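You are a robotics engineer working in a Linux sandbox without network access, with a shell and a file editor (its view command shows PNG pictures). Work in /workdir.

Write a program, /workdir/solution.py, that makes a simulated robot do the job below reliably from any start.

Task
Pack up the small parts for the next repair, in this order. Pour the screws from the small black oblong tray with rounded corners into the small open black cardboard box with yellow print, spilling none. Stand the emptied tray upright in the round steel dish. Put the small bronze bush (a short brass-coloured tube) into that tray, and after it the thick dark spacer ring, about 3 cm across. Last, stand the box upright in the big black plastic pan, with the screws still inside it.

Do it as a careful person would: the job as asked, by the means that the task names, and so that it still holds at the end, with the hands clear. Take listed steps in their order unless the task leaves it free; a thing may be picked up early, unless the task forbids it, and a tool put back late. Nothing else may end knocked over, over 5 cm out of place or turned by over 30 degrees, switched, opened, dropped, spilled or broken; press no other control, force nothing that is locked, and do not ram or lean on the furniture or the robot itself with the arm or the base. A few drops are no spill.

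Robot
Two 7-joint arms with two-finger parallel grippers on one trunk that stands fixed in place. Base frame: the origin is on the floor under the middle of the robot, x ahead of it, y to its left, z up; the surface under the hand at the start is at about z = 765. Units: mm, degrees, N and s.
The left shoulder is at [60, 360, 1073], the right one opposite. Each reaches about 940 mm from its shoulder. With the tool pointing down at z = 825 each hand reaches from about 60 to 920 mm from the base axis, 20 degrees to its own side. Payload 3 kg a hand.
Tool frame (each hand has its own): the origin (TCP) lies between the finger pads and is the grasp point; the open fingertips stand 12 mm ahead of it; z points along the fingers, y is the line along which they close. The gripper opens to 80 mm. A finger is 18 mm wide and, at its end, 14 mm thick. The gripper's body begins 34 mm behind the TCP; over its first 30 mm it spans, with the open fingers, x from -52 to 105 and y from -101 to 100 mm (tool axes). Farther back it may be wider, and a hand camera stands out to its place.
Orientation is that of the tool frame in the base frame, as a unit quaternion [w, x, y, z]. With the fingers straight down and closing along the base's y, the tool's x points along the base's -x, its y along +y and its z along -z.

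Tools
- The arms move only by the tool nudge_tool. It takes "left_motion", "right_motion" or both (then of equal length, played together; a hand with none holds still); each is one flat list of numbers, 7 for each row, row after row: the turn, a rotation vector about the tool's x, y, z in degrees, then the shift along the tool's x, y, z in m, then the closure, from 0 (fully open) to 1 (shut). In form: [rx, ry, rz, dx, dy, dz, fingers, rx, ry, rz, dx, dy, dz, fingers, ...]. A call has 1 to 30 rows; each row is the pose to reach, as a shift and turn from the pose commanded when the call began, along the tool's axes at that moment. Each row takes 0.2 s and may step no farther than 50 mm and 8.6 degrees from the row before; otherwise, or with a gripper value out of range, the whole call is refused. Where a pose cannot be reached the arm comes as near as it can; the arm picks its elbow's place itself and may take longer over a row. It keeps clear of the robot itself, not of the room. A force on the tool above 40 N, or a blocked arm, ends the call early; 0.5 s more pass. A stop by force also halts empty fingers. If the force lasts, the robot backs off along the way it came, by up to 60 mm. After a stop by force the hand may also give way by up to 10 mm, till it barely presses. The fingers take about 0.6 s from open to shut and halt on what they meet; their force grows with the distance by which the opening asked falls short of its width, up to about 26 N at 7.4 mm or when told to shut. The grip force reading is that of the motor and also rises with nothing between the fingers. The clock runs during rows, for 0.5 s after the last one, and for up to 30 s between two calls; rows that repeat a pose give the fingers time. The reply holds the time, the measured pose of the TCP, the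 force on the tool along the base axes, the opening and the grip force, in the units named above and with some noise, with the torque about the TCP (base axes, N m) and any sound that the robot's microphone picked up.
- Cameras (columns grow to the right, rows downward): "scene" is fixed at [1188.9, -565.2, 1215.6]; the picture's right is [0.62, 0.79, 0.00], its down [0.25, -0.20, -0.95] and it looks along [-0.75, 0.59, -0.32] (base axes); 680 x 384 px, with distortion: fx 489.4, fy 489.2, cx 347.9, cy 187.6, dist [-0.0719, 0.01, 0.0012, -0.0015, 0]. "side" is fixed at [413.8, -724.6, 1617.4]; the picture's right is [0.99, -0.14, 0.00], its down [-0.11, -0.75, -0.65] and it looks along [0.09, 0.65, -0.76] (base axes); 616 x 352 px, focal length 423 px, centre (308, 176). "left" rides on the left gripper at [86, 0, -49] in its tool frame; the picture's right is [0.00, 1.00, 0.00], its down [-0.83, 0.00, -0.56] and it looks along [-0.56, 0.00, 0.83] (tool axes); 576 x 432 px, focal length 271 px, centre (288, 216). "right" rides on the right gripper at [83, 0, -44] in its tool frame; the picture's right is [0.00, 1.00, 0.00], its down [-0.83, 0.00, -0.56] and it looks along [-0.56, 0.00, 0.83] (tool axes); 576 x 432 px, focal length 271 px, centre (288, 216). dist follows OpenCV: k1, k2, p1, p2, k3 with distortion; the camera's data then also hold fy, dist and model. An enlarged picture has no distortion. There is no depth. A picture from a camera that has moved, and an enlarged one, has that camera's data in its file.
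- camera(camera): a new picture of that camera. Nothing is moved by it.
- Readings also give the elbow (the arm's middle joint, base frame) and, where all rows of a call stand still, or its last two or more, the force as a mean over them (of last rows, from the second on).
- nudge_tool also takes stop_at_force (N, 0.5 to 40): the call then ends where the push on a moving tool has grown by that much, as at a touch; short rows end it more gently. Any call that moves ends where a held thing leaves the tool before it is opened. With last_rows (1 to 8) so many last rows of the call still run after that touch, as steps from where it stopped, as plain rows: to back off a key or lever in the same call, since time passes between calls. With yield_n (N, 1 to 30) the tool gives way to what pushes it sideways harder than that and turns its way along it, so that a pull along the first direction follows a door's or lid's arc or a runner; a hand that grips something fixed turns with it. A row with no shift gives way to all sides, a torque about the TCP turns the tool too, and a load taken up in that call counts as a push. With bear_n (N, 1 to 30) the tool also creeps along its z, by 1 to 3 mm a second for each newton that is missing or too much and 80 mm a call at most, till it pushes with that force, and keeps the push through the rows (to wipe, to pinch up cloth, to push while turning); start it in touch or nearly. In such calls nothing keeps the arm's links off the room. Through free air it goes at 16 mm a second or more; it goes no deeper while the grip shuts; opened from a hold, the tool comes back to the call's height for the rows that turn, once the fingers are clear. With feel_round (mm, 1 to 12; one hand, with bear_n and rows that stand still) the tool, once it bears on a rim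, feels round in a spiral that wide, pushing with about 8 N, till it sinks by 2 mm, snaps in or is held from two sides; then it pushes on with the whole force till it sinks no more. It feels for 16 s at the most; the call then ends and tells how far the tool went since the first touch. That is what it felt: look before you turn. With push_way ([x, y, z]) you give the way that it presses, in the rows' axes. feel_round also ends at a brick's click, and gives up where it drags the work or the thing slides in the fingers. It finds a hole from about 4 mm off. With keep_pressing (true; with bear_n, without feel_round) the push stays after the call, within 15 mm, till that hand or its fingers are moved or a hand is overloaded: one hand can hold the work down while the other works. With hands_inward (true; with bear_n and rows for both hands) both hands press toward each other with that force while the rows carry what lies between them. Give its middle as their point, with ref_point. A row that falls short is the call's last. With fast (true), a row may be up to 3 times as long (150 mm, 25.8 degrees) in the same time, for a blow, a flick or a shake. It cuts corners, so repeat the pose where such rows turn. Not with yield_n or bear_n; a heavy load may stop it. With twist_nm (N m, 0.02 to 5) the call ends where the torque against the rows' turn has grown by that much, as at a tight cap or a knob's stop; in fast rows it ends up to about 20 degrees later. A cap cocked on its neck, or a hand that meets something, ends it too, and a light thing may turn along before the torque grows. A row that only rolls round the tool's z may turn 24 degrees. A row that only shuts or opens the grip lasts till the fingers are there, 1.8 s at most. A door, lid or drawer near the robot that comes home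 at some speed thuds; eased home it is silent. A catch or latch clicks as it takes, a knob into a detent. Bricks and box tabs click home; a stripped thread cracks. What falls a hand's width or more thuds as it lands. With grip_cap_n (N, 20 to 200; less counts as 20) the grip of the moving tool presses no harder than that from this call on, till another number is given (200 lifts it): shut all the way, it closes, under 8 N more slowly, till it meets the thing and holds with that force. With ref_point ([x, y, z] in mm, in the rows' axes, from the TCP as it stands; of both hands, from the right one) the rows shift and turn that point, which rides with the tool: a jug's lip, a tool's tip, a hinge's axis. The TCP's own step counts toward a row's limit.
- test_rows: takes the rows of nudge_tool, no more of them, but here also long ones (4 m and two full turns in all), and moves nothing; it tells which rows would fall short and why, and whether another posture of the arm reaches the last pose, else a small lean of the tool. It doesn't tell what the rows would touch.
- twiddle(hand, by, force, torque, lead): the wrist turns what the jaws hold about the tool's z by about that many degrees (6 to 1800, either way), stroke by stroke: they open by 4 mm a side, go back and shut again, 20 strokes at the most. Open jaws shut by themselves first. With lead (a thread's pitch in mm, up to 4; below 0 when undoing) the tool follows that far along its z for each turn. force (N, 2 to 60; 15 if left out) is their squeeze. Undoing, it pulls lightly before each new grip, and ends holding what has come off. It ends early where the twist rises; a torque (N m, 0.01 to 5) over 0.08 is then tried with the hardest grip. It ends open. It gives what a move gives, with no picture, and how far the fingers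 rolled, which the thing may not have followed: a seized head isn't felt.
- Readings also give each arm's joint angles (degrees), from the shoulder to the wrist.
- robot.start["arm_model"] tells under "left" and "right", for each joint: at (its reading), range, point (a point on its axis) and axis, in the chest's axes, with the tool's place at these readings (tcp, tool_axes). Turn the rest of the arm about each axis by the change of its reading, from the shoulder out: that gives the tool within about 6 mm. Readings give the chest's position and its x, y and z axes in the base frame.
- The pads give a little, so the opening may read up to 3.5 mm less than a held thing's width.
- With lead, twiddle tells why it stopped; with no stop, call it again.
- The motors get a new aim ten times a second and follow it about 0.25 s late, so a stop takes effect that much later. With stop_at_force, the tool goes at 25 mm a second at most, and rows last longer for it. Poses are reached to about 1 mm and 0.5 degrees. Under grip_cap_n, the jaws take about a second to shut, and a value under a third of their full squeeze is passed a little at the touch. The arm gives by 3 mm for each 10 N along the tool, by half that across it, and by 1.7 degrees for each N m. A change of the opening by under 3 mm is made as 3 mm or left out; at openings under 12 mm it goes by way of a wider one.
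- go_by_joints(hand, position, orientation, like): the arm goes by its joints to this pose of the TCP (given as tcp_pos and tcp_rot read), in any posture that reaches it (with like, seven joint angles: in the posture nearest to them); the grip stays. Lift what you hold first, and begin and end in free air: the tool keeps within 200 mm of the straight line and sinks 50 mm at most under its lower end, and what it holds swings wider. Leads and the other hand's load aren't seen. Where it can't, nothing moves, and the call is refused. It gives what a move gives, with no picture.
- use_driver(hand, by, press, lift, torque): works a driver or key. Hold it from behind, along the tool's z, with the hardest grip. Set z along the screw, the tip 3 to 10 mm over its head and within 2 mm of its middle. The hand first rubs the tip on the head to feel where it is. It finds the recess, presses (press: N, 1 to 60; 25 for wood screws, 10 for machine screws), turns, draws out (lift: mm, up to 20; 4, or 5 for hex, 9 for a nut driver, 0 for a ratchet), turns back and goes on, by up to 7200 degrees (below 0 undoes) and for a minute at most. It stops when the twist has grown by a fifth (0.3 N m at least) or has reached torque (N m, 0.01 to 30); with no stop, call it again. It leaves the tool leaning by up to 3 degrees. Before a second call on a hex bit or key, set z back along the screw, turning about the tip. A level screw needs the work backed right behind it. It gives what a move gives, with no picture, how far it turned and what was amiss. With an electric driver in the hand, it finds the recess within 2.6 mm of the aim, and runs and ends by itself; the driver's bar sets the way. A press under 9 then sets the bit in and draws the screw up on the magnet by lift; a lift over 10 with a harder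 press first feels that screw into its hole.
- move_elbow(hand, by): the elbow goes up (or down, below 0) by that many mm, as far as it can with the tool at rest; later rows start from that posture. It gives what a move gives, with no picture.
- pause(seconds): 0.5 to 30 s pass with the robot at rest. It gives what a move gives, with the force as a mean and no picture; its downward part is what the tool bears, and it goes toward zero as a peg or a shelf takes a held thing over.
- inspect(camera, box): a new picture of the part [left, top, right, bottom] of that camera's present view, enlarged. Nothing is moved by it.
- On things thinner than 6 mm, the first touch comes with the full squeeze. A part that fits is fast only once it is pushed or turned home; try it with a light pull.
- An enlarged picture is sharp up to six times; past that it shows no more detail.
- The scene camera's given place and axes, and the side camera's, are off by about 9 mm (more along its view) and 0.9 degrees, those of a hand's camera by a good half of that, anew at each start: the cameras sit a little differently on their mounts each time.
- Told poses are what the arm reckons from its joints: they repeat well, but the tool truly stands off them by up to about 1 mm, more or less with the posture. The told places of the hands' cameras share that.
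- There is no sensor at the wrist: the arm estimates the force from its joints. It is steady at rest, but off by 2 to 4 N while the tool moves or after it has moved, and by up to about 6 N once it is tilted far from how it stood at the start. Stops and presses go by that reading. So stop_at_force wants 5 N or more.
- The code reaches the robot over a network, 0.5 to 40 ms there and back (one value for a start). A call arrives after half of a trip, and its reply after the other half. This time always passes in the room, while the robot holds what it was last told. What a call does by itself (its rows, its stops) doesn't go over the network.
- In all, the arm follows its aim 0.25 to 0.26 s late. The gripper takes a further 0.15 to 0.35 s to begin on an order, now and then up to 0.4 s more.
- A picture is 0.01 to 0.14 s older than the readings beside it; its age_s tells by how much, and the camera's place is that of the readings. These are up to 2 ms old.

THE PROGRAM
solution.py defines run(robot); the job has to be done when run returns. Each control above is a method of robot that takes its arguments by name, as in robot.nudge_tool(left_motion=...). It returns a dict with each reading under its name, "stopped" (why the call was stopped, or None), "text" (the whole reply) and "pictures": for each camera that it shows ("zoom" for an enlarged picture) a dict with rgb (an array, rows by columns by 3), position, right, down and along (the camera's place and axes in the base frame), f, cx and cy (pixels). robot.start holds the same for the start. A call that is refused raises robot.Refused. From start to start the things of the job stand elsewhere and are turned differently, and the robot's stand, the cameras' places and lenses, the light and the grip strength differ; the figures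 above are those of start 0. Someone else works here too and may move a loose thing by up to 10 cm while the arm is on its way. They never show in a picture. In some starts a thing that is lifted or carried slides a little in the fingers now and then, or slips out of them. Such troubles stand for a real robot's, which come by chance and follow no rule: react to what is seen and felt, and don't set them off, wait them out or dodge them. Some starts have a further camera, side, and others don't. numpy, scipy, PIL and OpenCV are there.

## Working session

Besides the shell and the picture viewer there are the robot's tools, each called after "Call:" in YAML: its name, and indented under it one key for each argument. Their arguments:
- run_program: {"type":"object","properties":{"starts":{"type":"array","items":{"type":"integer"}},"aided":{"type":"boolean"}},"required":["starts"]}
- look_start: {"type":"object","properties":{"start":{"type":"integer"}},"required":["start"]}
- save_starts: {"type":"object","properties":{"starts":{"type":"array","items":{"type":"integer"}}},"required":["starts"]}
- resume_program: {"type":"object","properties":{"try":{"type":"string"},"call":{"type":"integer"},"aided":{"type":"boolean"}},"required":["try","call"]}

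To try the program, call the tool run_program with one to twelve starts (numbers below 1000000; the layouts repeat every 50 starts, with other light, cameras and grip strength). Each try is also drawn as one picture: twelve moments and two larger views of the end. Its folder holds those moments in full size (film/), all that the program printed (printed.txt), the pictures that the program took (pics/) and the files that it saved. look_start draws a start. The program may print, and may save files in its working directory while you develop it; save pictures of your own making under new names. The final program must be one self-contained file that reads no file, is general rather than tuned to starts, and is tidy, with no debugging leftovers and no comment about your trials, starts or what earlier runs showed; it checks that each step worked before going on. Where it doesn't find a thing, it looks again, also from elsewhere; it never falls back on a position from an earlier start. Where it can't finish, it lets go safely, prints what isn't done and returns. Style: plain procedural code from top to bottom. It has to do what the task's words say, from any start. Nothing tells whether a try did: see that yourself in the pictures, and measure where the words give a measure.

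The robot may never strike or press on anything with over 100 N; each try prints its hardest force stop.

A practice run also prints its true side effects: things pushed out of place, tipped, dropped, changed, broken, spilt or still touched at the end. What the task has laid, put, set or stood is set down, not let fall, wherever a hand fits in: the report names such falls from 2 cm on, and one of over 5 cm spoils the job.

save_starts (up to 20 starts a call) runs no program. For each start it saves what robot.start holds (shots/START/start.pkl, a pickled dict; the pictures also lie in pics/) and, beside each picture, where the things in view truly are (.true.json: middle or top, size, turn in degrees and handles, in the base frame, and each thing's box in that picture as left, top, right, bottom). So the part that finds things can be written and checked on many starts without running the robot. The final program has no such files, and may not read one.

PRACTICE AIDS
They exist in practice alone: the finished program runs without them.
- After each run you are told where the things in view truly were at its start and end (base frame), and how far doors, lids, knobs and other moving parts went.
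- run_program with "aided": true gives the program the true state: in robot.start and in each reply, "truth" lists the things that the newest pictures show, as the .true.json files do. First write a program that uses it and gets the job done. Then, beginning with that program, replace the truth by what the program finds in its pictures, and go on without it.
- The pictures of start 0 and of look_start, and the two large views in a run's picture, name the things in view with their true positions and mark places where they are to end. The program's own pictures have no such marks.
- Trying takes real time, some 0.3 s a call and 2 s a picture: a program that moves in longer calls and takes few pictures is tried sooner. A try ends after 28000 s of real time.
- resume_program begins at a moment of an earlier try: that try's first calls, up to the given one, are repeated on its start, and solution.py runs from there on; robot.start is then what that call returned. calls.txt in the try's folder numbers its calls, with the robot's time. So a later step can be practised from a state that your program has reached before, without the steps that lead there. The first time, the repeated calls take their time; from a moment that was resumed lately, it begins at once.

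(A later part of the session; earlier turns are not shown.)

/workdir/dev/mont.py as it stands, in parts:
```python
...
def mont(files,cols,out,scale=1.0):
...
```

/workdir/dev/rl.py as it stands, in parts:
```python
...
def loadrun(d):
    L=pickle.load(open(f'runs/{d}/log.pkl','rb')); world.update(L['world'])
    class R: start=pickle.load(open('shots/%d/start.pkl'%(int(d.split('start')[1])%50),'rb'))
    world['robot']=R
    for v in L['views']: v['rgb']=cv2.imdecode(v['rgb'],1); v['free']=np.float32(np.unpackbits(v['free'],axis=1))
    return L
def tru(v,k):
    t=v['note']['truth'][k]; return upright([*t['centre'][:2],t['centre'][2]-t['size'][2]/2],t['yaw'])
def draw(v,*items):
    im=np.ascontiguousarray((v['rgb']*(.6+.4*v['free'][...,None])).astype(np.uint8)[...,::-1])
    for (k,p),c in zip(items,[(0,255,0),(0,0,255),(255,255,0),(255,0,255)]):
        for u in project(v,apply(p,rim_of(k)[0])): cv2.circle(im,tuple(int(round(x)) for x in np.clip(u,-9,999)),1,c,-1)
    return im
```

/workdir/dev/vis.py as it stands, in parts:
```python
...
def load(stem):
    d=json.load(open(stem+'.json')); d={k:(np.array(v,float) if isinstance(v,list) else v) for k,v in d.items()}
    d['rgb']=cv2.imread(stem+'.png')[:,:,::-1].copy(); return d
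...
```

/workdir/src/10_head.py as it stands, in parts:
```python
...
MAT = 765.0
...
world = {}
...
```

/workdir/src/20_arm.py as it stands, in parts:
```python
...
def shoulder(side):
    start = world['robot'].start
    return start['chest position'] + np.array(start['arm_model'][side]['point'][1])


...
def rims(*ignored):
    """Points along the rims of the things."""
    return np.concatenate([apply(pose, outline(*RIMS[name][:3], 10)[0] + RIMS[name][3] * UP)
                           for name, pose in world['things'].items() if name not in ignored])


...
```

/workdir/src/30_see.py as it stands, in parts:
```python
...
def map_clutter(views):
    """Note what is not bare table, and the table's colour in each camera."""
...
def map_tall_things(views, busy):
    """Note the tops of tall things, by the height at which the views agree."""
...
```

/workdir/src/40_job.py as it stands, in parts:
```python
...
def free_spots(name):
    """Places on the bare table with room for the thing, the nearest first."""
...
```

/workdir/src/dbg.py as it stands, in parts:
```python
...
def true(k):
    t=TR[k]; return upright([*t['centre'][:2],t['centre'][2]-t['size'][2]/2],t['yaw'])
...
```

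```bash
cd /workdir && cat src/30_see.py src/35_find.py
```

```text
# ---------------------------------------------------------------- pictures

def view_of(picture, side, margin=3):
    """A hand camera's picture with its told pose and a mask of what the hand does not hide."""
    told = frame(picture['position'])
    told[:3, :3] = np.transpose([picture['right'], picture['down'], picture['along']])
    view = {'side': side, 'rgb': picture['rgb'], 'told': told, 'f': picture['f'],
            'centre': np.array([picture['cx'], picture['cy']]) - .5,
            'free': np.ones(picture['rgb'].shape[:2], np.float32)}
    half = float(reading(side, 'opening')) / 2
    for sign in (1, -1):
        finger = [(x, sign * (half + y), z) for x in (9 + margin, -20) for y, z in
                  ((-margin, 12 + margin), (15 + margin, 12 + margin), (-margin, -8), (30 + margin, -18),
                   (5, -34), (45, -34))]
        hide(view, apply(tcp(side), finger))
    return view


def hide(view, points):
    hull = cv2.convexHull(np.clip(project(view, points), -5000, 5000).astype(np.int32))
    cv2.fillConvexPoly(view['free'], hull, 0)


def camera_pose(view):
    return view['told'] @ world['mount'][view['side']]


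def project(view, points):
    seen = apply(inv(camera_pose(view)), points)
    return view['centre'] + view['f'] * seen[..., :2] / np.maximum(seen[..., 2:], 1)


def sample(image, pixels):
    """The image's values at a two-dimensional array of pixels; zero outside the picture."""
    return cv2.remap(image, np.float32(pixels), None, cv2.INTER_LINEAR)


def snap(side, margin=3):
    return view_of(call('camera', camera=side)['pictures'][side], side, margin)


def grid(low, high, cell, z):
    x, y = np.meshgrid(np.arange(low[0], high[0], cell), np.arange(low[1], high[1], cell))
    return np.dstack([x, y, np.full_like(x, z, float)])


def laid_on(view, cells):
    """The picture's log colours at a level grid of points, and where it shows them."""
    pixels = project(view, cells)
    cell = cells[0, 1, 0] - cells[0, 0, 0]
    blur = .4 * cell * view['f'] / abs(view['told'][2, 3] - cells[0, 0, 2])
    smooth = cv2.GaussianBlur(np.float32(view['rgb']), (0, 0), max(blur, .4))
    return np.log(sample(smooth, pixels) + 15), shrink(sample(view['free'], pixels) > .99, 5)


def shrink(mask, size):
    return cv2.erode(np.float32(mask), np.ones((size, size)))


def edges(image):
    """The strength of the edges in a colour image and the direction across them, doubled."""
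    down, right = np.gradient(image, axis=(0, 1))
    tensor = ((right + 1j * down) ** 2).sum(axis=2)
    return np.sqrt(np.abs(tensor)), np.angle(tensor)


# ---------------------------------------------------------------- calibration and the room

def tracks(views):
    """Marks on the bench seen in three views or more, as rays in each camera's axes."""
    cells = grid((200, -500), (1050, 600), 1.4, MAT)
    maps = []
    for view in views:
        image, seen = laid_on(view, cells)
        grey = cv2.GaussianBlur(image.mean(axis=2), (0, 0), .8)
        grey = 128 + 200 * seen * (grey - cv2.GaussianBlur(grey, (0, 0), 8))
        maps.append((np.uint8(np.clip(grey, 0, 255)), np.uint8(shrink(seen, 13))))
    found = [np.zeros((0, len(views), 3))]
    for image, seen in maps:
        marks = cv2.goodFeaturesToTrack(image, 150, .02, 12, mask=seen)
        if marks is None:
            continue
        rays = np.zeros((len(marks), len(views), 3))
        for index, (other, other_seen) in enumerate(maps):
            moved, ok, _ = cv2.calcOpticalFlowPyrLK(image, other, marks, None, winSize=(15, 15), maxLevel=2)
            ok = ok & sample(other_seen, moved) & (norm(moved - marks, axis=2) < 25)
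            for k in np.flatnonzero(ok):
                patches = [cv2.getRectSubPix(source, (15, 15), at[k, 0].tolist())
                           for source, at in ((image, marks), (other, moved))]
                if cv2.matchTemplate(*patches, cv2.TM_CCOEFF_NORMED)[0, 0] > .85:
                    ray = apply(inv(camera_pose(views[index])), cells[0, 0] + np.r_[1.4 * moved[k, 0], 0])
                    rays[k, index] = ray / norm(ray)
        found.append(rays[(rays[..., 2] > 0).sum(axis=1) >= 3])
    return np.concatenate(found)


def calibrate(views):
    """Find how the hand cameras sit on their mounts, so that the rays to each mark meet."""
    def triangulate(shifts):
        world['mount'] = {side: frame(shift[:3], shift[3:]) for side, shift in zip(MIRROR, shifts.reshape(2, 6))}
        poses = np.array([camera_pose(view) for view in views])
        ways, origins = np.einsum('vab,kvb->kva', poses[:, :3, :3], rays), poses[:, :3, 3]
        across = (np.eye(3) - ways[..., None] * ways[..., None, :]) * (rays[..., 2] > 0)[..., None, None]
        marks = np.linalg.solve(across.sum(axis=1), np.einsum('kvab,vb->ka', across, origins)[..., None])[..., 0]
        offsets = marks[:, None] - origins
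        return marks, 400 * np.einsum('kvab,kvb->kva', across, offsets / norm(offsets, axis=2, keepdims=True))

    def residuals(shifts):
        marks, misses = triangulate(shifts)
        return np.r_[misses[rays[..., 2] > 0].ravel(), .4 * (marks[on_mat, 2] - MAT), .5 * shifts / usual]

    rays = tracks(views)
    usual, shifts, on_mat = np.tile([5, 5, 5, .5, .5, .5], 2), np.zeros(12), np.zeros(len(rays), bool)
    for tolerance in (3, 1.2, 1.2, 1.2):
        if len(rays) < 20:
            raise Trouble('there are too few marks on the bench to calibrate the cameras')
        shifts = least_squares(residuals, shifts, loss='soft_l1', f_scale=.3, x_scale=usual, max_nfev=8).x
        marks, misses = triangulate(shifts)
        good = norm(misses, axis=2).max(axis=1) < tolerance
        rays, heights = rays[good], marks[good, 2]
        level = np.abs(heights[:, None] - heights) < 1
        on_mat = level[np.argmax(level.sum(axis=1) * (np.abs(heights - MAT) < 6))]


def map_clutter(views):
    """Note what is not bare table, and the table's colour in each camera."""
    cells = grid(*BENCH, 4, TABLE)
    laid = [laid_on(view, cells) for view in views]
    busy = sum(seen * (edges(image)[0] > .12) for image, seen in laid) >= .6 * sum(seen for _, seen in laid)
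    world['clutter'] = cells[cv2.medianBlur(np.uint8(busy), 3) > 0]
    for side in MIRROR:
        bare = np.concatenate([image[seen * shrink(~busy, 21) > 0]
                               for view, (image, seen) in zip(views, laid) if view['side'] == side])
        world['wood'][side] = np.median(bare[bare[:, 0] <= np.percentile(bare[:, 0], 60)], axis=0)
    return busy


def map_tall_things(views, busy):
    """Note the tops of tall things, by the height at which the views agree."""
    levels, agreement = np.arange(MAT, MAT + 160, 10), []
    for level in levels:
        cells = grid(*BENCH, 4, level)
        total = squares = count = 0
        for view in views:
            image, seen = laid_on(view, cells)
            grey = image.mean(axis=2)
            grey -= cv2.GaussianBlur(grey, (0, 0), 4)
            grey *= seen / np.sqrt(cv2.blur(grey * grey, (9, 9)) + .01)
            total, squares, count = total + grey, squares + grey * grey, count + seen
        pairs = cv2.blur(count * (count - 1), (9, 9))
        agreement.append(cv2.blur(total * total - squares, (9, 9)) / np.maximum(pairs, 6))
    agreement = np.array(agreement)
    sure = agreement.max(axis=0) > np.maximum(.2, agreement[:2].max(axis=0) + .1)
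    top = cv2.medianBlur(np.float32(np.where(sure, levels[agreement.argmax(axis=0)], MAT)), 5)
    tall = cv2.morphologyEx(np.uint8((top > MAT + 50) & busy), cv2.MORPH_CLOSE, np.ones((3, 3)))
    tall = cv2.morphologyEx(tall, cv2.MORPH_OPEN, cv2.getStructuringElement(cv2.MORPH_ELLIPSE, (13, 13)))
    cells[..., 2] = cv2.dilate(top * tall, cv2.getStructuringElement(cv2.MORPH_ELLIPSE, (9, 9))) + 5
    world['relief'] = cells[::3, ::3][cells[::3, ::3, 2] > MAT]


# ---------------------------------------------------------------- finding things

def rim_of(name, count=50):
    """Points on the edges of a thing's rim and their normals, in the thing's own frame."""
    length, width, corner, height, breadth = RIMS[name]
    points, normals = outline(length, width, corner, 1.8 * (length + width) / count)
    if breadth:
        points, normals = np.r_[points, points - breadth * normals], np.r_[normals, normals]
    return points + height * UP, normals


def peaks(score, cells, radius, count):
    found = []
    for _ in range(count):
        row, column = np.unravel_index(score.argmax(), score.shape)
        found.append((float(score[row, column]), row, column))
        score = np.where(norm(cells - cells[row, column], axis=2) < radius, -1, score)
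    return found


def search_rim(name, views, low, high, foot):
    """The level poses between low and high at which the views' edges best follow the thing's rim."""
    length, width, _, height, _ = RIMS[name]
    cell = float(np.clip(width / 30, 1.2, 3))
    border = int(np.hypot(length, width) / 2 / cell) + 2
    cells = grid(np.subtract(low, border * cell), np.add(high, border * cell), cell, foot + height)
    total, count = np.zeros((12, *cells.shape[:2]), np.float32), np.float32(0)
    for view in views:
        image, seen = laid_on(view, cells)
        if seen.any():
            strength, across = edges(cv2.GaussianBlur(image, (0, 0), .7))
            strength, count = seen * strength / (strength + .1), count + seen
            for way in range(12):
                total[way] += strength * (np.cos(across / 2 - np.float32(way * np.pi / 12)) ** 8 - .25)
    total /= count + .3
    points, normals = rim_of(name)
    cells = cells[border:-border, border:-border] - height * UP
    rows, columns = cells.shape[:2]
    best, best_yaw = np.full((rows, columns), -1, np.float32), np.zeros((rows, columns))
    for yaw in range(0, 180, 4) if length > width else [0]:
        ways = np.rint((np.degrees(np.arctan2(normals[:, 1], normals[:, 0])) + yaw) / 15).astype(int) % 12
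        offsets = np.rint(points @ rot(yaw * UP).T / cell).astype(int) + border
        score = sum(total[way, y:y + rows, x:x + columns] for way, (x, y, _) in zip(ways, offsets)) / len(points)
        best_yaw[score > best], best = yaw, np.maximum(best, score)
    return [(score, upright(cells[row, column], best_yaw[row, column]))
            for score, row, column in peaks(best, cells, width / 3, 6)]


def search_brass(views, low, high, foot):
    """The places between low and high with a brass-coloured spot of the bush's size."""
    cells = grid(np.subtract(low, 25), np.add(high, 25), 1, foot + 9)
    radius = norm(grid((-24, -24), (25, 25), 1, 0), axis=2)
    core, surround = np.clip(1 - (radius / 13) ** 4, 0, 1), (radius > 16) & (radius < 24)
    total = count = np.zeros(cells.shape[:2], np.float32)
    for view in views:
        image, seen = laid_on(view, cells)
        image -= world['wood'][view['side']]
        brass = np.clip((image @ np.float32([.3, .7, -1]) - .08) / .2, 0, 1)
        brass *= np.clip((image @ np.float32([1, -1, 0]) + .25) / .1, 0, 1)
        total, count = total + seen * brass, count + seen
    score = cv2.filter2D(total / (count + .2), -1, core / core.sum() - 2 * surround / surround.sum())
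    cells = cells[25:-25, 25:-25] - 9 * UP
    return [(score / 2, frame(cells[row, column])) for score, row, column in peaks(score[25:-25, 25:-25], cells, 15, 6)]


def fit_rim(name, views, pose, spread, pivot=None):
    """Shift and turn the pose about the pivot, within the spread, till the rim lies on edges."""
    points, normals = rim_of(name, 70)
    pivot = raised(pose, RIMS[name][3]) if pivot is None else pivot
    points, tangents = (apply(inv(pivot) @ pose, line) for line in (points, points + np.cross(UP, normals)))
    spread, random = np.array(spread, float), np.random.default_rng(0)
    mean, sigma, score = np.zeros(6), spread, 0
    for blur in (1.6, .9, .5):
        maps = []
        for view in views:
            pixels = max(.7, blur * view['f'] / apart(camera_pose(view), pivot))
            strength, across = edges(np.log(cv2.GaussianBlur(np.float32(view['rgb']), (0, 0), pixels) + 15))
            crest = strength / (cv2.dilate(strength, np.ones((2 * int(2 * pixels) + 1,) * 2)) + 1e-6)
            strength = crest * strength / (strength + .07 / pixels)
            maps.append(np.dstack([strength, np.cos(across), np.sin(across), view['free']]))
        for _ in range(5):
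            tries = mean + sigma * random.standard_normal((300, 6))
            tries[0] = mean
            moved = points @ Rotation.from_rotvec(tries[:, 3:], degrees=True).as_matrix().transpose(0, 2, 1)
            moved, here = apply(pivot, moved + tries[:, None, :3]), pivot @ frame(mean[:3], mean[3:])
            total, count = np.zeros(len(tries)), .1 * len(points)
            for view, edge_map in zip(views, maps):
                along = (project(view, apply(here, tangents)) - project(view, moved[0])) @ [1, 1j]
                strength, cos, sin, free = np.moveaxis(sample(edge_map, project(view, moved)), 2, 0)
                match = (1 - cos * np.cos(2 * np.angle(along)) - sin * np.sin(2 * np.angle(along))) / 2
                total, count = total + (free * strength * (match ** 4 - .25)).sum(axis=1), count + free[0].sum()
            scores = total / count - .004 * ((tries / (spread + 1e-6)) ** 2).sum(axis=1)
            elite = tries[np.argsort(-scores)[:20]]
            mean, sigma, score = elite.mean(axis=0), 1.2 * elite.std(axis=0) + .03 * spread, scores.max()
    return score, pivot @ frame(mean[:3], mean[3:]) @ inv(pivot) @ pose


def tones(name, views, pose):
    """How light the inside and the rim are against the surroundings, and how warm and green the rim is."""
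    length, width, corner, height, breadth = RIMS[name]
    points, normals = outline(length, width, corner, (length + width) / 28)
    zones = np.array([points / 2, points - normals * (breadth / 2 or 5), points + normals * (6 + length / 20)])
    found = []
    for view in views:
        pixels = project(view, apply(pose, zones + height * UP))
        seen = (sample(view['free'], pixels) > .99).all(axis=0)
        if seen.mean() > .3:
            colours = np.log(sample(view['rgb'], pixels)[:, seen] + 15.0) - world['wood'][view['side']]
            inside, rim, _ = np.median(colours, axis=1)
            outside = np.percentile(colours[2].mean(axis=1), 75)
            found.append([inside.mean() - outside, rim.mean() - outside, rim @ (1, 0, -1), rim @ (-.5, 1, -.5)])
    return np.median(found, axis=0) if found else np.full(4, np.nan)


def recognise(name, views, low, high, feet, guess=None, plain=True):
    """The thing's pose between low and high, standing at one of the heights feet, or None.

    One view fixes only the place and the turn; several give the height and the tilt too.
    Its tones are checked only where the surroundings are plain.
    """
    length, width = RIMS[name][:2]
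    found = sorted((entry for foot in feet for entry in search_rim(name, views, low, high, foot)),
                   key=lambda entry: -entry[0])
    poses = [pose for score, pose in found if score > .14 and (not plain or looks_like(name, views, pose))][:2]
    loose = float(len(views) > 1 and len(feet) > 1)
    spread = (2, 2, 4 * loose, 5 * loose, 5 * loose, 2 * (length > width))
    fits = [fit_rim(name, views, pose, spread) for pose in poses + [guess] * (guess is not None)]
    fits = [(score, pose) for score, pose in fits if not plain or looks_like(name, views, pose)]
    score, pose = max(fits, key=lambda entry: entry[0], default=(0, None))
    return pose if score > (.2 if plain else .14) else None


def looks_like(name, views, pose):
    found, (least, most) = tones(name, views, pose), TONES[name]
    return bool(np.all((found > least) & (found < most)))


def remember(name, pose):
    """Keep the thing's pose, turned as much like its last one as its shape allows."""
    if name in world['things']:
        turn = wrap(yaw_of(world['things'][name]) - yaw_of(pose))
        pose = pose @ frame(turn=UP * (turn if RIMS[name][0] == RIMS[name][1] else 180 * round(turn / 180)))
    world['things'][name] = pose
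    return pose


def camera_at(place, heading, lean):
    """The tool's pose that puts its camera at the place."""
    return upright(place, heading) @ downward(lean) @ frame(-CAMERA_ON_TOOL)


def look_over_bench(shift=0):
    views = []
    for side in free_hands():
        make_way(side)
        for x, y, height, heading, lean in ((420, 480, 430, 0, -30), (480, 260, 400, 55, -20), (570, 380, 390, -70, -15),
                                            (660, 150, 320, -20, 0), (640, 70, 360, 45, -20), (400, 110, 390, -30, -28)):
            place = (x + shift, (y - shift) * MIRROR[side], TABLE + height - shift)
            try:
                fly(side, camera_at(place, heading * MIRROR[side], lean))
            except (Trouble, world['robot'].Refused):
                continue
            views.append(snap(side, 9))
    return views


def look_round(spot):
    """Up to three views of the spot from different directions."""
    views = []
    for side in sorted(free_hands(), key=lambda side: abs(norm((spot - shoulder(side))[:2]) - 550)):
        x, y, _ = spot - shoulder(side)
        for swing, lean in ((0, -15), (75, -12), (-75, -12), (40, 0), (-40, 0), (0, 15), (35, 20), (-35, 20)):
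            heading = np.degrees(np.arctan2(y, x)) + swing
            sight = (upright(spot, heading) @ downward(lean + 34))[:3, 2]
            pose = camera_at(spot - 290 * sight, heading, lean)
            pose = at_height(pose, max(pose[2, 3], FLYING))
            if len(views) < 3 and posture(side, pose) is not None:
                try:
                    make_way(side)
                    fly(side, pose)
                except (Trouble, world['robot'].Refused):
                    continue
                views.append(snap(side))
    return views


def survey():
    """Calibrate the hand cameras, map the bench and find the six things."""
    views = look_over_bench()
    calibrate(views)
    map_tall_things(views, map_clutter(views))
    for name in RIMS:
        pose = recognise(name, views, *BENCH, [MAT if name == 'tray' else TABLE])
        if pose is not None:
            remember(name, pose)
    for name in RIMS:
        if name not in world['things']:
            find(name)


def find(name, spot=None):
    """Look for a thing afresh: round the spot where it was last, then over the whole bench."""
    feet = [TABLE, TABLE + 8, TABLE + 16, TABLE + 28, TABLE + 42, TABLE + 54]
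    pose = None
    if spot is not None:
        spot = np.r_[spot[:2], TABLE + 15]
        views, low, high = look_round(spot), spot[:2] - 130, spot[:2] + 130
        pose = recognise(name, views, low, high, feet)
        if pose is None and name in ('bush', 'ring') and 'tray' in world['things']:
            pose = seen_in_tray(name, views)
        if pose is None and name == 'bush':
            pose = fallen_bush(views, low, high, feet[:3])
    if pose is None:
        views = look_over_bench(35)
        pose = recognise(name, views, *BENCH, [MAT if name == 'tray' else TABLE])
        if pose is None and name == 'bush':
            pose = fallen_bush(views, *BENCH, [TABLE])
    if pose is None:
        raise Trouble(f'the {name} is nowhere to be seen')
    if tilt_of(pose) < 4:
        pose = upright(pose[:3, 3], yaw_of(pose))
    return remember(name, pose)


def fallen_bush(views, low, high, feet):
    """The bush by its colour alone, however it lies."""
    found = [(score, pose) for foot in feet for score, pose in search_brass(views, low, high, foot)
             if score > .15 and not covers('box', pose, 12)]
    return max(found, key=lambda entry: entry[0], default=(0, None))[1]


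def covers(name, pose, margin=0):
    """Whether the pose lies within the outline of the named thing."""
    offset = np.abs((inv(world['things'][name]) @ pose)[:2, 3])
    return bool(np.all(offset < np.array(RIMS[name][:2]) / 2 + margin))


def seen_in_tray(name, views):
    """The pose of the bush or the ring on the tray's floor, or None."""
    tray = world['things']['tray']
    low, high, floor = tray[:2, 3] - 42, tray[:2, 3] + 42, [tray[2, 3] + FLOORS['tray'][0]]
    pose = fallen_bush(views, low, high, floor) if name == 'bush' else recognise(name, views, low, high, floor, plain=False)
    return pose if pose is not None and covers('tray', pose, -8) else None


def look(side):
    """A view from the hand as it stands, which also shows how the tray sits in its fingers."""
    view, held = snap(side), world['held']
    if held and held['side'] == side:
        name, pose = held['name'], tcp(side) @ inv(held['grasp'])
        if name == 'tray':
            score, pose = fit_rim(name, [view], pose, (2.5, .7, 2.5, 1, 6, 1), tcp(side))
            if score < .15:
                raise Trouble('the tray is not in the fingers as it should be')
            held['grasp'] = inv(pose) @ tcp(side)
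        length, width, corner, height, _ = RIMS[name]
        rim, normals = outline(length + 5, width + 5, corner, 8)
        hide(view, apply(pose, np.r_[rim + height * UP, rim + 8 * normals * (name == 'box') - 8 * UP * (name != 'tray')]))
    return view


def locate(name, view):
    """Bring the thing's pose up to date from a view; tell how far it was off, or None if it is not seen."""
    before = world['things'][name]
    low, high = before[:2, 3] - 125, before[:2, 3] + 125
    pose = recognise(name, [view], low, high, [before[2, 3]], before)
    if pose is None and name == 'bush':
        pose = fallen_bush([view], low, high, [before[2, 3]])
    if pose is None:
        return None
    return norm(apply(remember(name, pose), (50, 0, 0)) - apply(before, (50, 0, 0))) / 2 + apart(pose, before) / 2
```

```bash
cd /workdir && cat src/40_job.py src/dbg.py dev/rl.py
```

```text
# ---------------------------------------------------------------- picking and putting

def grasps(name):
    """The ways to take a thing: a cost, the thing's pose turned to suit and the tool's pose on it."""
    thing, others = world['things'][name], rims(name)
    if name == 'tray':
        turns, tools = (0, 180), [frame((-34, 21.5 * wall, 28), 180 * UP) @ downward(-37) for wall in (1, -1)]
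    else:
        turns, height = ((0, 180), 38) if name == 'box' else (range(0, 360, 30), 16.5)
        tools = [frame(height * UP) @ downward(-lean) for lean in (25, 12)]
    half = GRIPS[name][0] / 2
    fingers = [(0, sign * (half + out), z) for sign in (1, -1) for out, z in ((7, 3), (15, -20))]
    for turn in turns:
        pose = thing @ frame(turn=turn * UP)
        for rank, grasp in enumerate(tools):
            tight = max(0, 22 - gaps(apply(pose @ grasp, fingers), others).min())
            yield 8 * rank + 4 * tight, pose, grasp


def hover(pose):
    return raised(pose, 62)


def plan_carry(side, angles, goals, tops):
    """The cheapest way to one of the goals, each a cost, the poses to go through and a label."""
    start, best = linkage(side, angles)[2], (np.inf, None, None)
    for extra, poses, label in goals:
        for way in routes(start, poses[0], CARRYING) if extra < best[0] else ():
            cost = extra + rehearse(side, angles, way + poses[1:], tops)[0]
            if cost < best[0]:
                best = (cost, way, label)
    return best


def plan_pick(name, goals_for):
    """The cheapest hand and grasp, counting the way on to the goals that goals_for gives for them."""
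    tops, options = obstacles(name), []
    for extra, pose, grasp in grasps(name):
        for side in MIRROR:
            angles = posture(side, at_height(pose @ grasp, FLYING))
            if angles is not None:
                cost, angles = rehearse(side, angles, [pose @ grasp, hover(pose @ grasp)], tops)
                options.append({'cost': cost + extra, 'side': side, 'pose': pose, 'grasp': grasp, 'angles': angles})
    best = {'cost': np.inf}
    for option in sorted(options, key=lambda option: option['cost']):
        if option['cost'] < best['cost']:
            option['cost'] += plan_carry(option['side'], option['angles'], goals_for(option), tops)[0]
            best = min(best, option, key=lambda option: option['cost'])
    return best


def pick(name, plan):
    if plan['cost'] == np.inf:
        raise Trouble(f'there is no way to take the {name}')
    side, grasp, (opening, width) = plan['side'], plan['grasp'], GRIPS[name]
    world['things'][name] = plan['pose']
    make_way(side)
    set_fingers(side, opening)
    for _ in range(4):
        fly(side, hover(world['things'][name] @ grasp))
        off = locate(name, look(side))
        if off is None:
            world['lost'] = name, world['things'][name][:3, 3]
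            raise Trouble(f'the {name} is not where it was')
        if off > 25:
            raise Trouble(f'the {name} has been moved')
        if off < 6:
            break
    goal = world['things'][name] @ grasp
    move(side, [hover(goal), raised(goal, 32)], 15)
    if feel(side, goal) > 2.5:
        raise Trouble(f'the fingers met something on the way down to the {name}')
    if abs(set_fingers(side, 0) - width) > 1.5 + width / 8:
        set_fingers(side, opening)
        raise Trouble(f'the fingers did not close on the {name}')
    world['held'] = {'side': side, 'name': name, 'grasp': grasp}
    move(side, [raised(goal, 12)], 6)
    move(side, [hover(goal)], 15)


def holding():
    return world['held'] is not None and float(reading(world['held']['side'], 'opening')) > 1.3


def carry(target, goals_for):
    """Carry the held thing over the target, wherever that is by then; give the chosen goal's label."""
    held = world['held']
    side, name = held['side'], held['name']
    for _ in range(4):
        _, way, label = plan_carry(side, reading(side, 'joint angles'), goals_for(held), obstacles(name))
        if way is None:
            raise Trouble(f'there is no way to carry the {name} on')
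        move(side, way, 25, 6)
        if not holding():
            raise Trouble(f'the {name} has left the fingers')
        off = locate(target, look(side)) if target else 0
        if off is None:
            move(side, [raised(tcp(side), 90)], 25)
            if locate(target, look(side)) is None:
                world['lost'] = target, None
                raise Trouble(f'the {target} is not where it was')
        elif off < 10:
            return label
    raise Trouble(f'the {target} does not stay in place')


def placing(target, places):
    """Goals for standing a thing at one of the places, each a cost and a pose in the target's frame."""
    def goals_for(hold):
        base = world['things'][target] if target else np.eye(4)
        over = {'tray': 48, 'dish': 55, 'pan': 85, None: 40}[target]
        return [(cost, [raised(base @ place @ hold['grasp'], over), base @ place @ hold['grasp']], place)
                for cost, place in places]
    return goals_for


def put(target, places):
    held = world['held']
    side, name = held['side'], held['name']
    place = carry(target, placing(target, places))
    pose = world['things'][target] @ place if target else place
    goal = pose @ held['grasp']
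    move(side, [at_height(goal, tcp(side)[2, 3]), raised(goal, 28)], 15)
    short = feel(side, raised(goal, -8)) - 8
    if not -6.5 < short < (25 if name == 'box' else 12):
        raise Trouble(f'the {name} did not come to stand where it should')
    let_go()
    remember(name, pose)
    return side


def let_go():
    side, name = world['held']['side'], world['held']['name']
    world['held'] = None
    set_fingers(side, float(reading(side, 'opening')) + {'tray': 10, 'box': 14}.get(name, 6))
    move(side, [raised(tcp(side), 26)], 8)
    move(side, [raised(tcp(side), 45)], 20)


def transfer(name, target, places):
    if not world['held']:
        pick(name, plan_pick(name, placing(target, places)))
    return put(target, places)


def stands_in(name, target):
    floor, leeway = FLOORS[target]
    within = inv(world['things'][target]) @ world['things'][name]
    return (not world['held'] and np.all(np.abs(within[:2, 3]) < leeway) and abs(within[2, 3] - floor) < 7
            and tilt_of(within) < 8)


def confirm(name, target, side):
    """Check in a picture that the thing has come to stand in the target."""
    view = look(side)
    locate(target, view)
    pose = seen_in_tray(name, [view]) if target == 'tray' else None
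    if pose is not None:
        remember(name, pose)
    elif target == 'tray' or locate(name, view) is None:
        find(name, world['things'][target][:3, 3])
    if not stands_in(name, target):
        raise Trouble(f'the {name} is not in the {target}')


# ---------------------------------------------------------------- pouring

def pouring(box, turn, grasp, angles):
    """The tool's poses that tip the tray by these angles, its far lip over the middle of the box."""
    poses = []
    for angle in angles:
        height = RIMS['box'][3] + 14 + np.interp(angle, (0, 30, 90), (35, 25, 0))
        lip = upright(box[:3, 3] + height * UP, yaw_of(box) + turn) @ frame((-6, 0, 0), (0, angle, 0))
        poses.append(lip @ frame((-45, 0, -22)) @ grasp)
    return poses


def pour_goals(hold, box=None):
    """Goals for pouring across the box, or nearly so."""
    box = world['things']['box'] if box is None else box
    return [(abs(skew) / 2, pouring(box, across + skew, hold['grasp'], np.linspace(0, TIPPED, 7)), across + skew)
            for skew in (0, -12, 12, -24, 24) for across in (90, 270)]


def free_spots(name):
    """Places on the bare table with room for the thing, the nearest first."""
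    thing = world['things'][name]
    clutter = world['clutter'][norm(world['clutter'] - world['first'][name][:3, 3], axis=1) > 80]
    taken = np.r_[clutter, rims(name)]
    spots = grid((250, -350), (600, 400), 25, TABLE).reshape(-1, 3)
    spots = [spot for spot in spots if norm((taken - spot)[:, :2], axis=1).min() > 80]
    return sorted(spots, key=lambda spot: norm(spot - thing[:3, 3]))


def box_places(hold):
    """Free places where the box would be well set for the pour."""
    side, tops, places = hold['side'], obstacles('box', 'tray'), []
    for spot in free_spots('box'):
        x, y, _ = spot - shoulder(side)
        for swing in (85, 105, 65, 125) if 450 < np.hypot(x, y) < 680 else ():
            box = upright(spot, np.degrees(np.arctan2(y, x)) + swing * MIRROR[side] - 90)
            goals = pour_goals(hold, box)[MIRROR[side] < 0:][:1]
            if plan_carry(side, hold['angles'], goals, tops)[0] < EASY_POUR - 10:
                places += [(0, box), (0, box @ frame(turn=180 * UP))]
                break
        if len(places) >= 6:
            break
    return places


def screws_left(view):
    """Whether something bright and sharp-edged lies in the held tray."""
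    return False


def pour():
    if not world['held'] or world['held']['name'] == 'box':
        plan = plan_pick('tray', pour_goals)
        if plan['cost'] > EASY_POUR or world['held']:
            bare = plan_pick('tray', lambda hold: [(0, [linkage(hold['side'], hold['angles'])[2]], None)])
            places = box_places(bare) if bare['cost'] < np.inf else []
            if places:
                side = transfer('box', None, places)
                locate('box', look(side))
                plan = plan_pick('tray', pour_goals)
        pick('tray', plan)
    held = world['held']
    side, turn = held['side'], carry('box', pour_goals)

    def tip(first, last, pace):
        angles = np.linspace(first, last, int(abs(last - first) / 10) + 2)
        move(side, pouring(world['things']['box'], turn, held['grasp'], angles), 15, pace)

    tip(0, 50, 3)
    off = locate('box', look(side))
    if off is None or off > 12:
        tip(50, 0, 5)
        raise Trouble('the box has been moved')
    tip(50, 95, 4)
    tip(95, TIPPED, 1.5)
    left = screws_left(snap(side))
    tip(TIPPED, 0, 7)
    if left or screws_left(snap(side)):
        raise Trouble('there are screws left in the tray')


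# ---------------------------------------------------------------- the other steps

def stand_tray():
    if not stands_in('tray', 'dish'):
        places = [(0, upright(FLOORS['dish'][0] * UP, turn)) for turn in range(0, 360, 20)]
        confirm('tray', 'dish', transfer('tray', 'dish', places))


def put_bush():
    if not stands_in('bush', 'tray'):
        places = [(0, upright((15 * end, 0, FLOORS['tray'][0]), turn)) for end in (1, -1) for turn in (90, 270)]
        confirm('bush', 'tray', transfer('bush', 'tray', places))


def along_tray(name):
    return (inv(world['things']['tray']) @ world['things'][name])[0, 3]


def shove_bush():
    """With shut fingers, slide the bush to the tray's end so that the ring has room."""
    end = np.copysign(1, along_tray('bush'))
    tray, tops = world['things']['tray'], obstacles('tray', 'bush')
    best = (np.inf, None, None)
    for side in MIRROR:
        for turn in (90, 270):
            for lean in (25, 12):
                tool = upright(19.5 * UP, turn) @ downward(-lean)
                angles = posture(side, at_height(tray @ tool, FLYING))
                if angles is not None:
                    cost = rehearse(side, angles, [tray @ tool], tops)[0] + apart(tcp(side), tray) / 50 - lean / 3
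                    best = min(best, (cost, side, tool), key=lambda entry: entry[0])
    _, side, tool = best
    if side is None:
        raise Trouble('there is no way to reach into the tray')
    make_way(side)
    set_fingers(side, 0)
    fly(side, raised(tray @ tool, 50))
    confirm('bush', 'tray', side)
    tray = world['things']['tray']
    start, finish = (tray @ frame((along * end, 0, 0)) @ tool for along in (max(abs(along_tray('bush')) - 32, -25), 12.5))
    move(side, [raised(start, 50), raised(start, 26)], 15)
    if feel(side, start) < 2.5:
        feel(side, finish)
    move(side, [frame(tray[:3, :3] @ (-5 * end, 0, 0)) @ tcp(side)], 5)
    move(side, [raised(tcp(side), 50)], 12)
    confirm('bush', 'tray', side)


def put_ring():
    if not stands_in('ring', 'tray'):
        if not world['held'] and abs(along_tray('bush')) < 31:
            shove_bush()
        end = np.copysign(1, along_tray('bush'))
        places = [(0, upright((-9.5 * end, 0, FLOORS['tray'][0]), turn)) for turn in (90, 270)]
        confirm('ring', 'tray', transfer('ring', 'tray', places))


def stand_box():
    if not stands_in('box', 'pan'):
        places = [(abs(skew) / 3, upright(FLOORS['pan'][0] * UP, turn + skew)) for skew in (0, -15, 15) for turn in (0, 180)]
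        confirm('box', 'pan', transfer('box', 'pan', places))


def recover():
    """After a trouble: get clear of the things and look for whatever has gone astray."""
    if world['held'] and not holding():
        world['lost'] = world['held']['name'], tcp(world['held']['side'])[:3, 3]
        world['held'] = None
    for side in MIRROR:
        if tcp(side)[2, 3] < CARRYING:
            try_move(side, [at_height(tcp(side), CARRYING + 5)], 15)
    if world['lost']:
        find(*world['lost'])
        world['lost'] = None


def give_up():
    """Stand whatever is held on the table and take the hands away."""
    try:
        if holding():
            name = world['held']['name']
            put(None, [(0, upright(spot, turn)) for spot in free_spots(name)[:8] for turn in range(0, 360, 45)])
        make_way()
    except (Trouble, world['robot'].Refused) as trouble:
        print(f'The hands could not be cleared: {trouble}')


def run(robot):
    world.update(robot=robot, readings=robot.start, things={}, wood={}, held=None, lost=None,
                 closure={side: 0.0 for side in MIRROR}, mount={side: np.eye(4) for side in MIRROR})
    steps = [('find the things', survey), ('pour the screws into the box', pour),
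             ('stand the tray in the dish', stand_tray), ('put the bush into the tray', put_bush),
             ('put the ring into the tray', put_ring), ('stand the box in the pan', stand_box),
             ('take the hands away', make_way)]
    for index, (task, step) in enumerate(steps):
        for attempt in range(6):
            try:
                if attempt:
                    recover()
                step()
                world.setdefault('first', dict(world['things']))
                break
            except (Trouble, robot.Refused) as trouble:
                print(f'Trying to {task}: {trouble}.')
        else:
            give_up()
            print('Not done: ' + '; '.join(task for task, _ in steps[index:]) + '.')
            return
    print('The job is done.')


import time, pickle, traceback
NAMES={'tray':'screw tray','box':'box of wood screws','dish':'steel parts dish','pan':'drain pan','ring':'spacer ring','bush':'bronze bush'}
TR={}; LOG=[]; VIEWS=[]; ERR=[]; SCREWS=[]
_call=call
def call(control,**a):
    p0={s:tcp(s)[:3,3] for s in MIRROR}; held=world['held'] and world['held']['name']
    r=_call(control,**a)
    if r.get('stopped') and 'as was asked' not in r['stopped']: print(' STOP',str(r['stopped'])[:70],r['clock'],held)
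    if 'clock' in r: LOG.append((control,r['clock'],tcp('left'),tcp('right'),r['left_opening'],r['right_opening'],r.get('truth'),held))
    for t in r.get('truth',[]):
        for k,n in NAMES.items():
            if t['name']==n:
                if k in TR and not(held==k or held in('tray',) and k in('bush','ring')) and norm(np.array(t['centre'])-TR[k]['centre'])>20 and k!='bush':
                    c=np.array(TR[k]['centre'])
                    print(' MOVED',k,(t['centre']-c).astype(int),t['yaw']-TR[k]['yaw'],r.get('clock'),control,min((round(norm(tcp(s)[:3,3]-c)),round(norm(p0[s]-c))) for s in MIRROR))
                TR[k]=t
    return r
def true(k):
    t=TR[k]; return upright([*t['centre'][:2],t['centre'][2]-t['size'][2]/2],t['yaw'])
_snap=snap
def snap(side,margin=3):
    v=_snap(side,margin); v['note']=dict(things=dict(world['things']),held=world['held'] and dict(world['held']),tcp=tcp(side),truth=dict(TR),clock=world['readings']['clock'],by=[f.name for f in traceback.extract_stack()[-5:-1]],screws=[t for t in world['readings'].get('truth',[]) if t['name']=='screw'])
    VIEWS.append(v); return v
_remember=remember
def remember(k,p):
    p=_remember(k,p); by=traceback.extract_stack()[-2].name
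    if k in TR and by!='put':
        e=(p-true(k))[:3,3]; ERR.append((k,by,e))
        if norm(e)>(4.5 if k in('box','pan') else 3): print(' err',k,by,e.round(1),'tilt',round(tilt_of(p)),TR[k]['tilt'])
    return p
_pick=pick
def pick(k,plan):
    print(k,plan.get('side'),round(min(plan['cost'],999)),end=' ; ',flush=True); _pick(k,plan)
_recover=recover
def recover():
    h=world['held'] and world['held']['name']
    if h in TR and not holding(): print(' dropped',h,TR[h]['centre'],TR[h]['tilt'],'tcp',tcp(world['held']['side'])[:3,3].round())
    _recover()
_run=run
def run(robot):
    try: _run(robot)
    finally:
        if len(TR)==6:
            rel=lambda a,b:(*apply(inv(true(b)),TR[a]['centre']).round().astype(int).tolist(),TR[a]['tilt'])
            print('END',rel('tray','dish'),rel('bush','tray'),rel('ring','tray'),rel('box','pan'))
        for v in VIEWS: v['free']=np.packbits(v['free']>.5,axis=1); v['rgb']=cv2.imencode('.png',v['rgb'])[1]
        pickle.dump(dict(log=LOG,views=VIEWS,err=ERR,world={k:v for k,v in world.items() if k not in('robot','readings')}),open('log.pkl','wb'))
exec(''.join(open(f'src/{f}.py').read() for f in('10_head','20_arm','30_see','35_find','40_job'))+open('dev/off.py').read())
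sys.path.insert(0,'dev'); from mont import mont
np.set_printoptions(suppress=True,linewidth=200,precision=2)
def loadrun(d):
    L=pickle.load(open(f'runs/{d}/log.pkl','rb')); world.update(L['world'])
    class R: start=pickle.load(open('shots/%d/start.pkl'%(int(d.split('start')[1])%50),'rb'))
    world['robot']=R
    for v in L['views']: v['rgb']=cv2.imdecode(v['rgb'],1); v['free']=np.float32(np.unpackbits(v['free'],axis=1))
    return L
def tru(v,k):
    t=v['note']['truth'][k]; return upright([*t['centre'][:2],t['centre'][2]-t['size'][2]/2],t['yaw'])
def draw(v,*items):
    im=np.ascontiguousarray((v['rgb']*(.6+.4*v['free'][...,None])).astype(np.uint8)[...,::-1])
    for (k,p),c in zip(items,[(0,255,0),(0,0,255),(255,255,0),(255,0,255)]):
        for u in project(v,apply(p,rim_of(k)[0])): cv2.circle(im,tuple(int(round(x)) for x in np.clip(u,-9,999)),1,c,-1)
    return im
```

```bash
cd /workdir && ls runs | tail -12; cat dev/off.py; cat > /tmp/a.py <<'E'
exec(open('dev/rl.py').read())
ims=[]
for d in ('013_start0','013_start1','013_start2'):
    L=loadrun(d)
    print(d,[(i,v['note']['by'][-3:],v['note']['held'] and v['note']['held']['name']) for i,v in enumerate(L['views']) if i>=12][:8])
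    for v in L['views'][12:]:
        if v['note']['held'] and v['note']['held']['name']=='tray' and len(ims)<4:
            ims.append(draw(v,('box',tru(v,'box'))))
mont(ims,2,'/tmp/m.png',1)
E
python /tmp/a.py
```

```text
009_start3
010_start3
011_start3
012_start0
012_start1
012_start2
012_start4
012_start5
012_start6
013_start0
013_start1
013_start2
import pickle,json,glob,sys,time
NAMES={'tray':'screw tray','box':'box of wood screws','dish':'steel parts dish','pan':'drain pan','ring':'spacer ring','bush':'bronze bush'}
def setup(s,jit=0,seed=0):
    st=pickle.load(open(f'shots/{s}/start.pkl','rb')); T={}
    for f in glob.glob(f'shots/{s}/pics/*.true.json'):
        for t in json.load(open(f))['things']: T.setdefault(t['name'],t)
    class R: start=st
    th={k:upright([*T[n]['centre'][:2],T[n]['foot_top_z'][0]],T[n]['yaw']) for k,n in NAMES.items()}
    c=th['tray'][:3,3]+[-270,237,0]
    rng=np.random.default_rng(s*100+seed)
    if jit:
        rad={'tray':50,'box':60,'dish':78,'pan':115,'ring':25,'bush':15}
        for k in ('box','dish','pan','ring','bush'):
            for _ in range(50):
                a=rng.uniform(0,6.28); p=th[k][:3,3]+jit*np.array([np.cos(a),np.sin(a),0])
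                if 200+rad[k]*.6<p[0]<c[0]-60 and abs(p[1])<600 and all(norm(p-th[o][:3,3])>rad[k]+rad[o]+20 for o in th if o!=k): th[k][:3,3]=p; break
    world.update(robot=R,readings=dict(st),closure={'left':0.,'right':0.},things=th,relief=np.array([[c[0]+r*np.cos(a),c[1]+r*np.sin(a),885] for r in(0,35,70) for a in np.arange(0,6.28,.3)]))
    return th
013_start0 [(12, ['pick', 'pick', 'look'], None), (13, ['pour', 'carry', 'look'], 'tray'), (14, ['pour', 'carry', 'look'], 'tray')]
013_start1 [(12, ['pick', 'pick', 'look'], None), (13, ['recover', 'find', 'look_round'], None), (14, ['recover', 'find', 'look_round'], None), (15, ['recover', 'find', 'look_round'], None), (16, ['pick', 'pick', 'look'], None), (17, ['recover', 'find', 'look_round'], None), (18, ['recover', 'find', 'look_round'], None), (19, ['recover', 'find', 'look_round'], None)]
013_start2 [(12, ['pick', 'pick', 'look'], None), (13, ['run', 'pour', 'look'], None), (14, ['pick', 'pick', 'look'], None), (15, ['recover', 'find', 'look_round'], None), (16, ['recover', 'find', 'look_round'], None), (17, ['recover', 'find', 'look_round'], None), (18, ['pick', 'pick', 'look'], None), (19, ['recover', 'find', 'look_round'], None)]
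```

View /tmp/m.png

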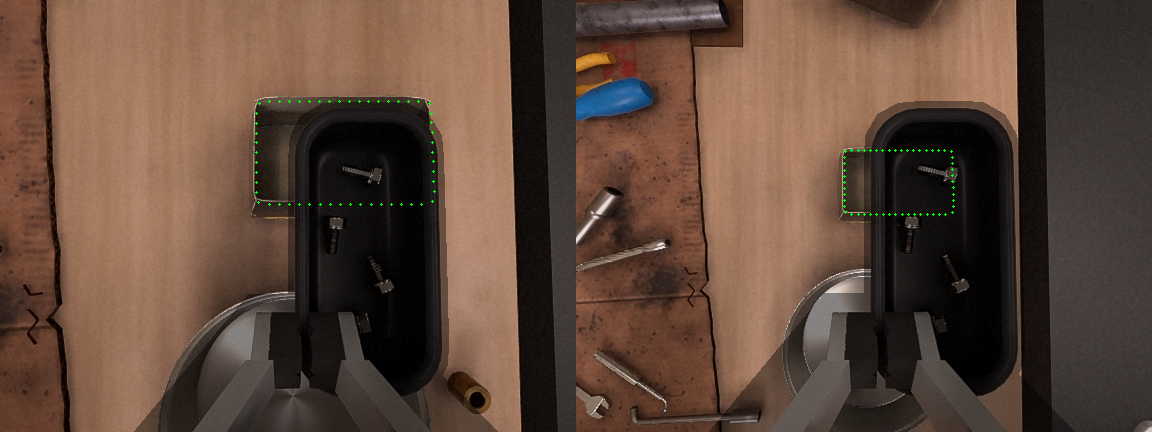

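```bash
cd /workdir && cat dev/ls_truth.py | head -20; cat > /tmp/a.py <<'E'
exec(open('dev/rl.py').read())
ims=[]
for d in ('013_start0','013_start1','013_start2'):
    L=loadrun(d)
    world['things']=dict(world['first'])
    im=np.full((430,670,3),255,np.uint8)
    px=lambda p:(int((660-p[1])/2),int((1020-p[0])/2))
    for p in world['clutter']: cv2.circle(im,px(p),1,(120,120,120),-1)
    for p in world['relief']: cv2.circle(im,px(p),2,(255,0,0),-1)
    for p in rims(): cv2.circle(im,px(p),1,(0,0,255),-1)
    for p in free_spots('box'): cv2.circle(im,px(p),2,(0,160,0),-1)
    for r in (450,680): cv2.circle(im,px(shoulder('left')),r//2,(0,200,200),1)
    ims.append(im)
mont(ims,2,'/tmp/m.png',.9)
E
python /tmp/a.py; python - <<'E'
import json,glob
T={}
for f in glob.glob('/workdir/shots/0/pics/*.true.json'):
    for t in json.load(open(f))['things']: T.setdefault((t['name'],tuple(t['centre'])),t)
for t in T.values(): print(t['name'],t['centre'],t['size'],t['yaw'])
E
```

```text
import json,glob,pickle,os
names=['screw tray','box of wood screws','steel parts dish','bronze bush','spacer ring','drain pan']
for s in range(60):
    if not os.path.exists(f'shots/{s}'): continue
    T={}
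    for f in glob.glob(f'shots/{s}/pics/*.true.json'):
        for t in json.load(open(f))['things']:
            T.setdefault(t['name'],t)
    d=pickle.load(open(f'shots/{s}/start.pkl','rb'))
    print(s,' | '.join(('%4d %4d %4d %4d'%(*T[n]['centre'][:2],T[n]['foot_top_z'][0],T[n]['yaw']) if n in T else '-'*19) for n in names), list(d['pictures'])[3:])
screw tray [850.0, 124.0, 776.0] [94.0, 46.0, 22.0] -28.0
box of wood screws [341.0, 22.0, 786.0] [112.0, 72.0, 52.0] 1.0
screw [825.0, 142.0, 772.0] [15.0, 9.0, 8.0] 76.0
screw [858.0, 130.0, 772.0] [15.0, 9.0, 8.0] 146.0
steel parts dish [365.0, 174.0, 781.0] [150.0, 146.0, 42.0] 0.0
bronze bush [248.0, 171.0, 769.0] [18.0, 18.0, 18.0] -121.0
spacer ring [343.0, 337.0, 766.0] [34.0, 34.0, 12.0] -99.0
drain pan [333.0, -271.0, 789.0] [220.0, 160.0, 58.0] 67.0Traceback (most recent call last):
  File "<stdin>", line 5, in <module>
KeyError: 'size'
```

View /tmp/m.png

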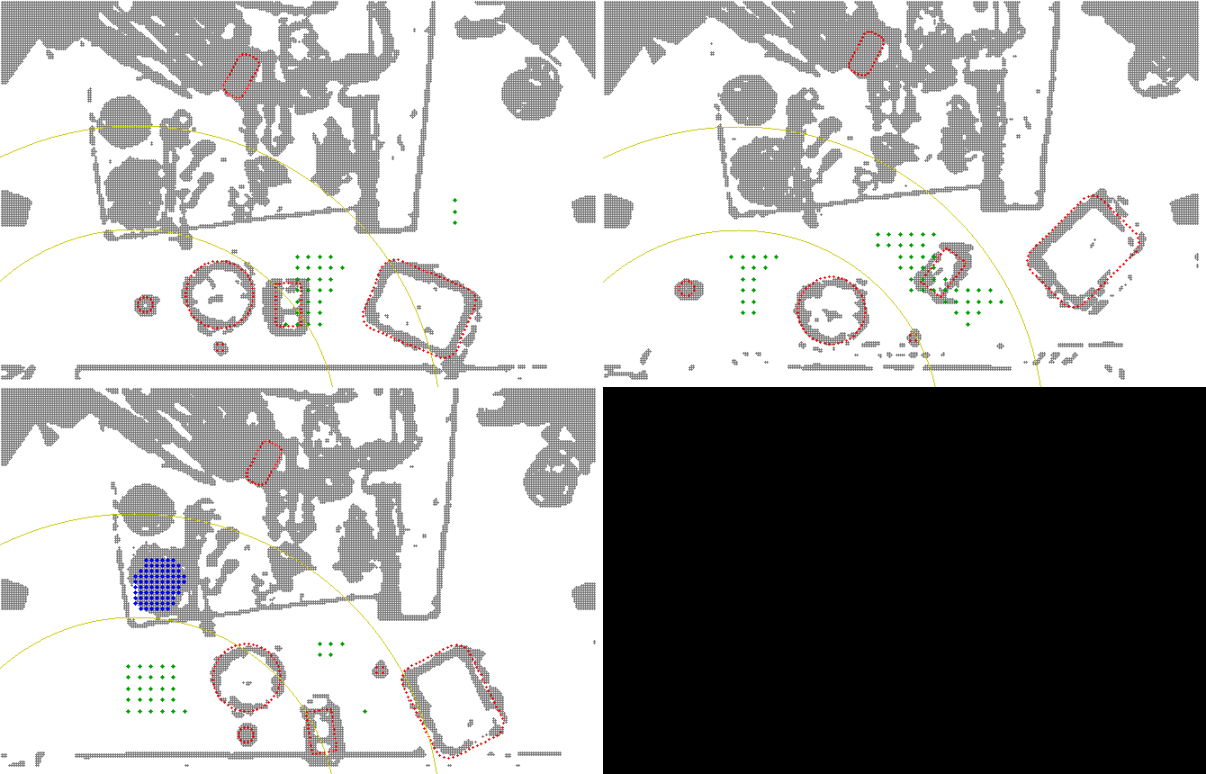

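```bash
cd /workdir && cat > /tmp/a.py <<'E'
exec(open('dev/rl.py').read())
import inspect
src=open('src/30_see.py').read()
f=src[src.index('def map_tall_things'):src.index('# ---------------------------------------------------------------- finding')]
exec(f.replace("    tall = cv2.morphologyEx(np.uint8","    world['dbg']=(agreement,top,busy,count)\n    tall = cv2.morphologyEx(np.uint8"))
ims=[]
for d in ('013_start0','013_start1','013_start2'):
    L=loadrun(d); V=L['views'][:12]
    t=time.time(); busy=map_clutter(V); map_tall_things(V,busy); print(time.time()-t,len(world['relief']))
    a,top,busy,count=world['dbg']
    o=lambda m:cv2.applyColorMap(np.uint8(np.clip(m*255,0,255)).T[::-1,::-1],cv2.COLORMAP_JET)
    ims+=[o(a.max(0)),o((top-MAT)/160),o(count/8)]
mont(ims,3,'/tmp/m.png',1.2)
E
python /tmp/a.py
```

```text
2.0075972080230713 0
1.8451628684997559 0
2.1088128089904785 81
```

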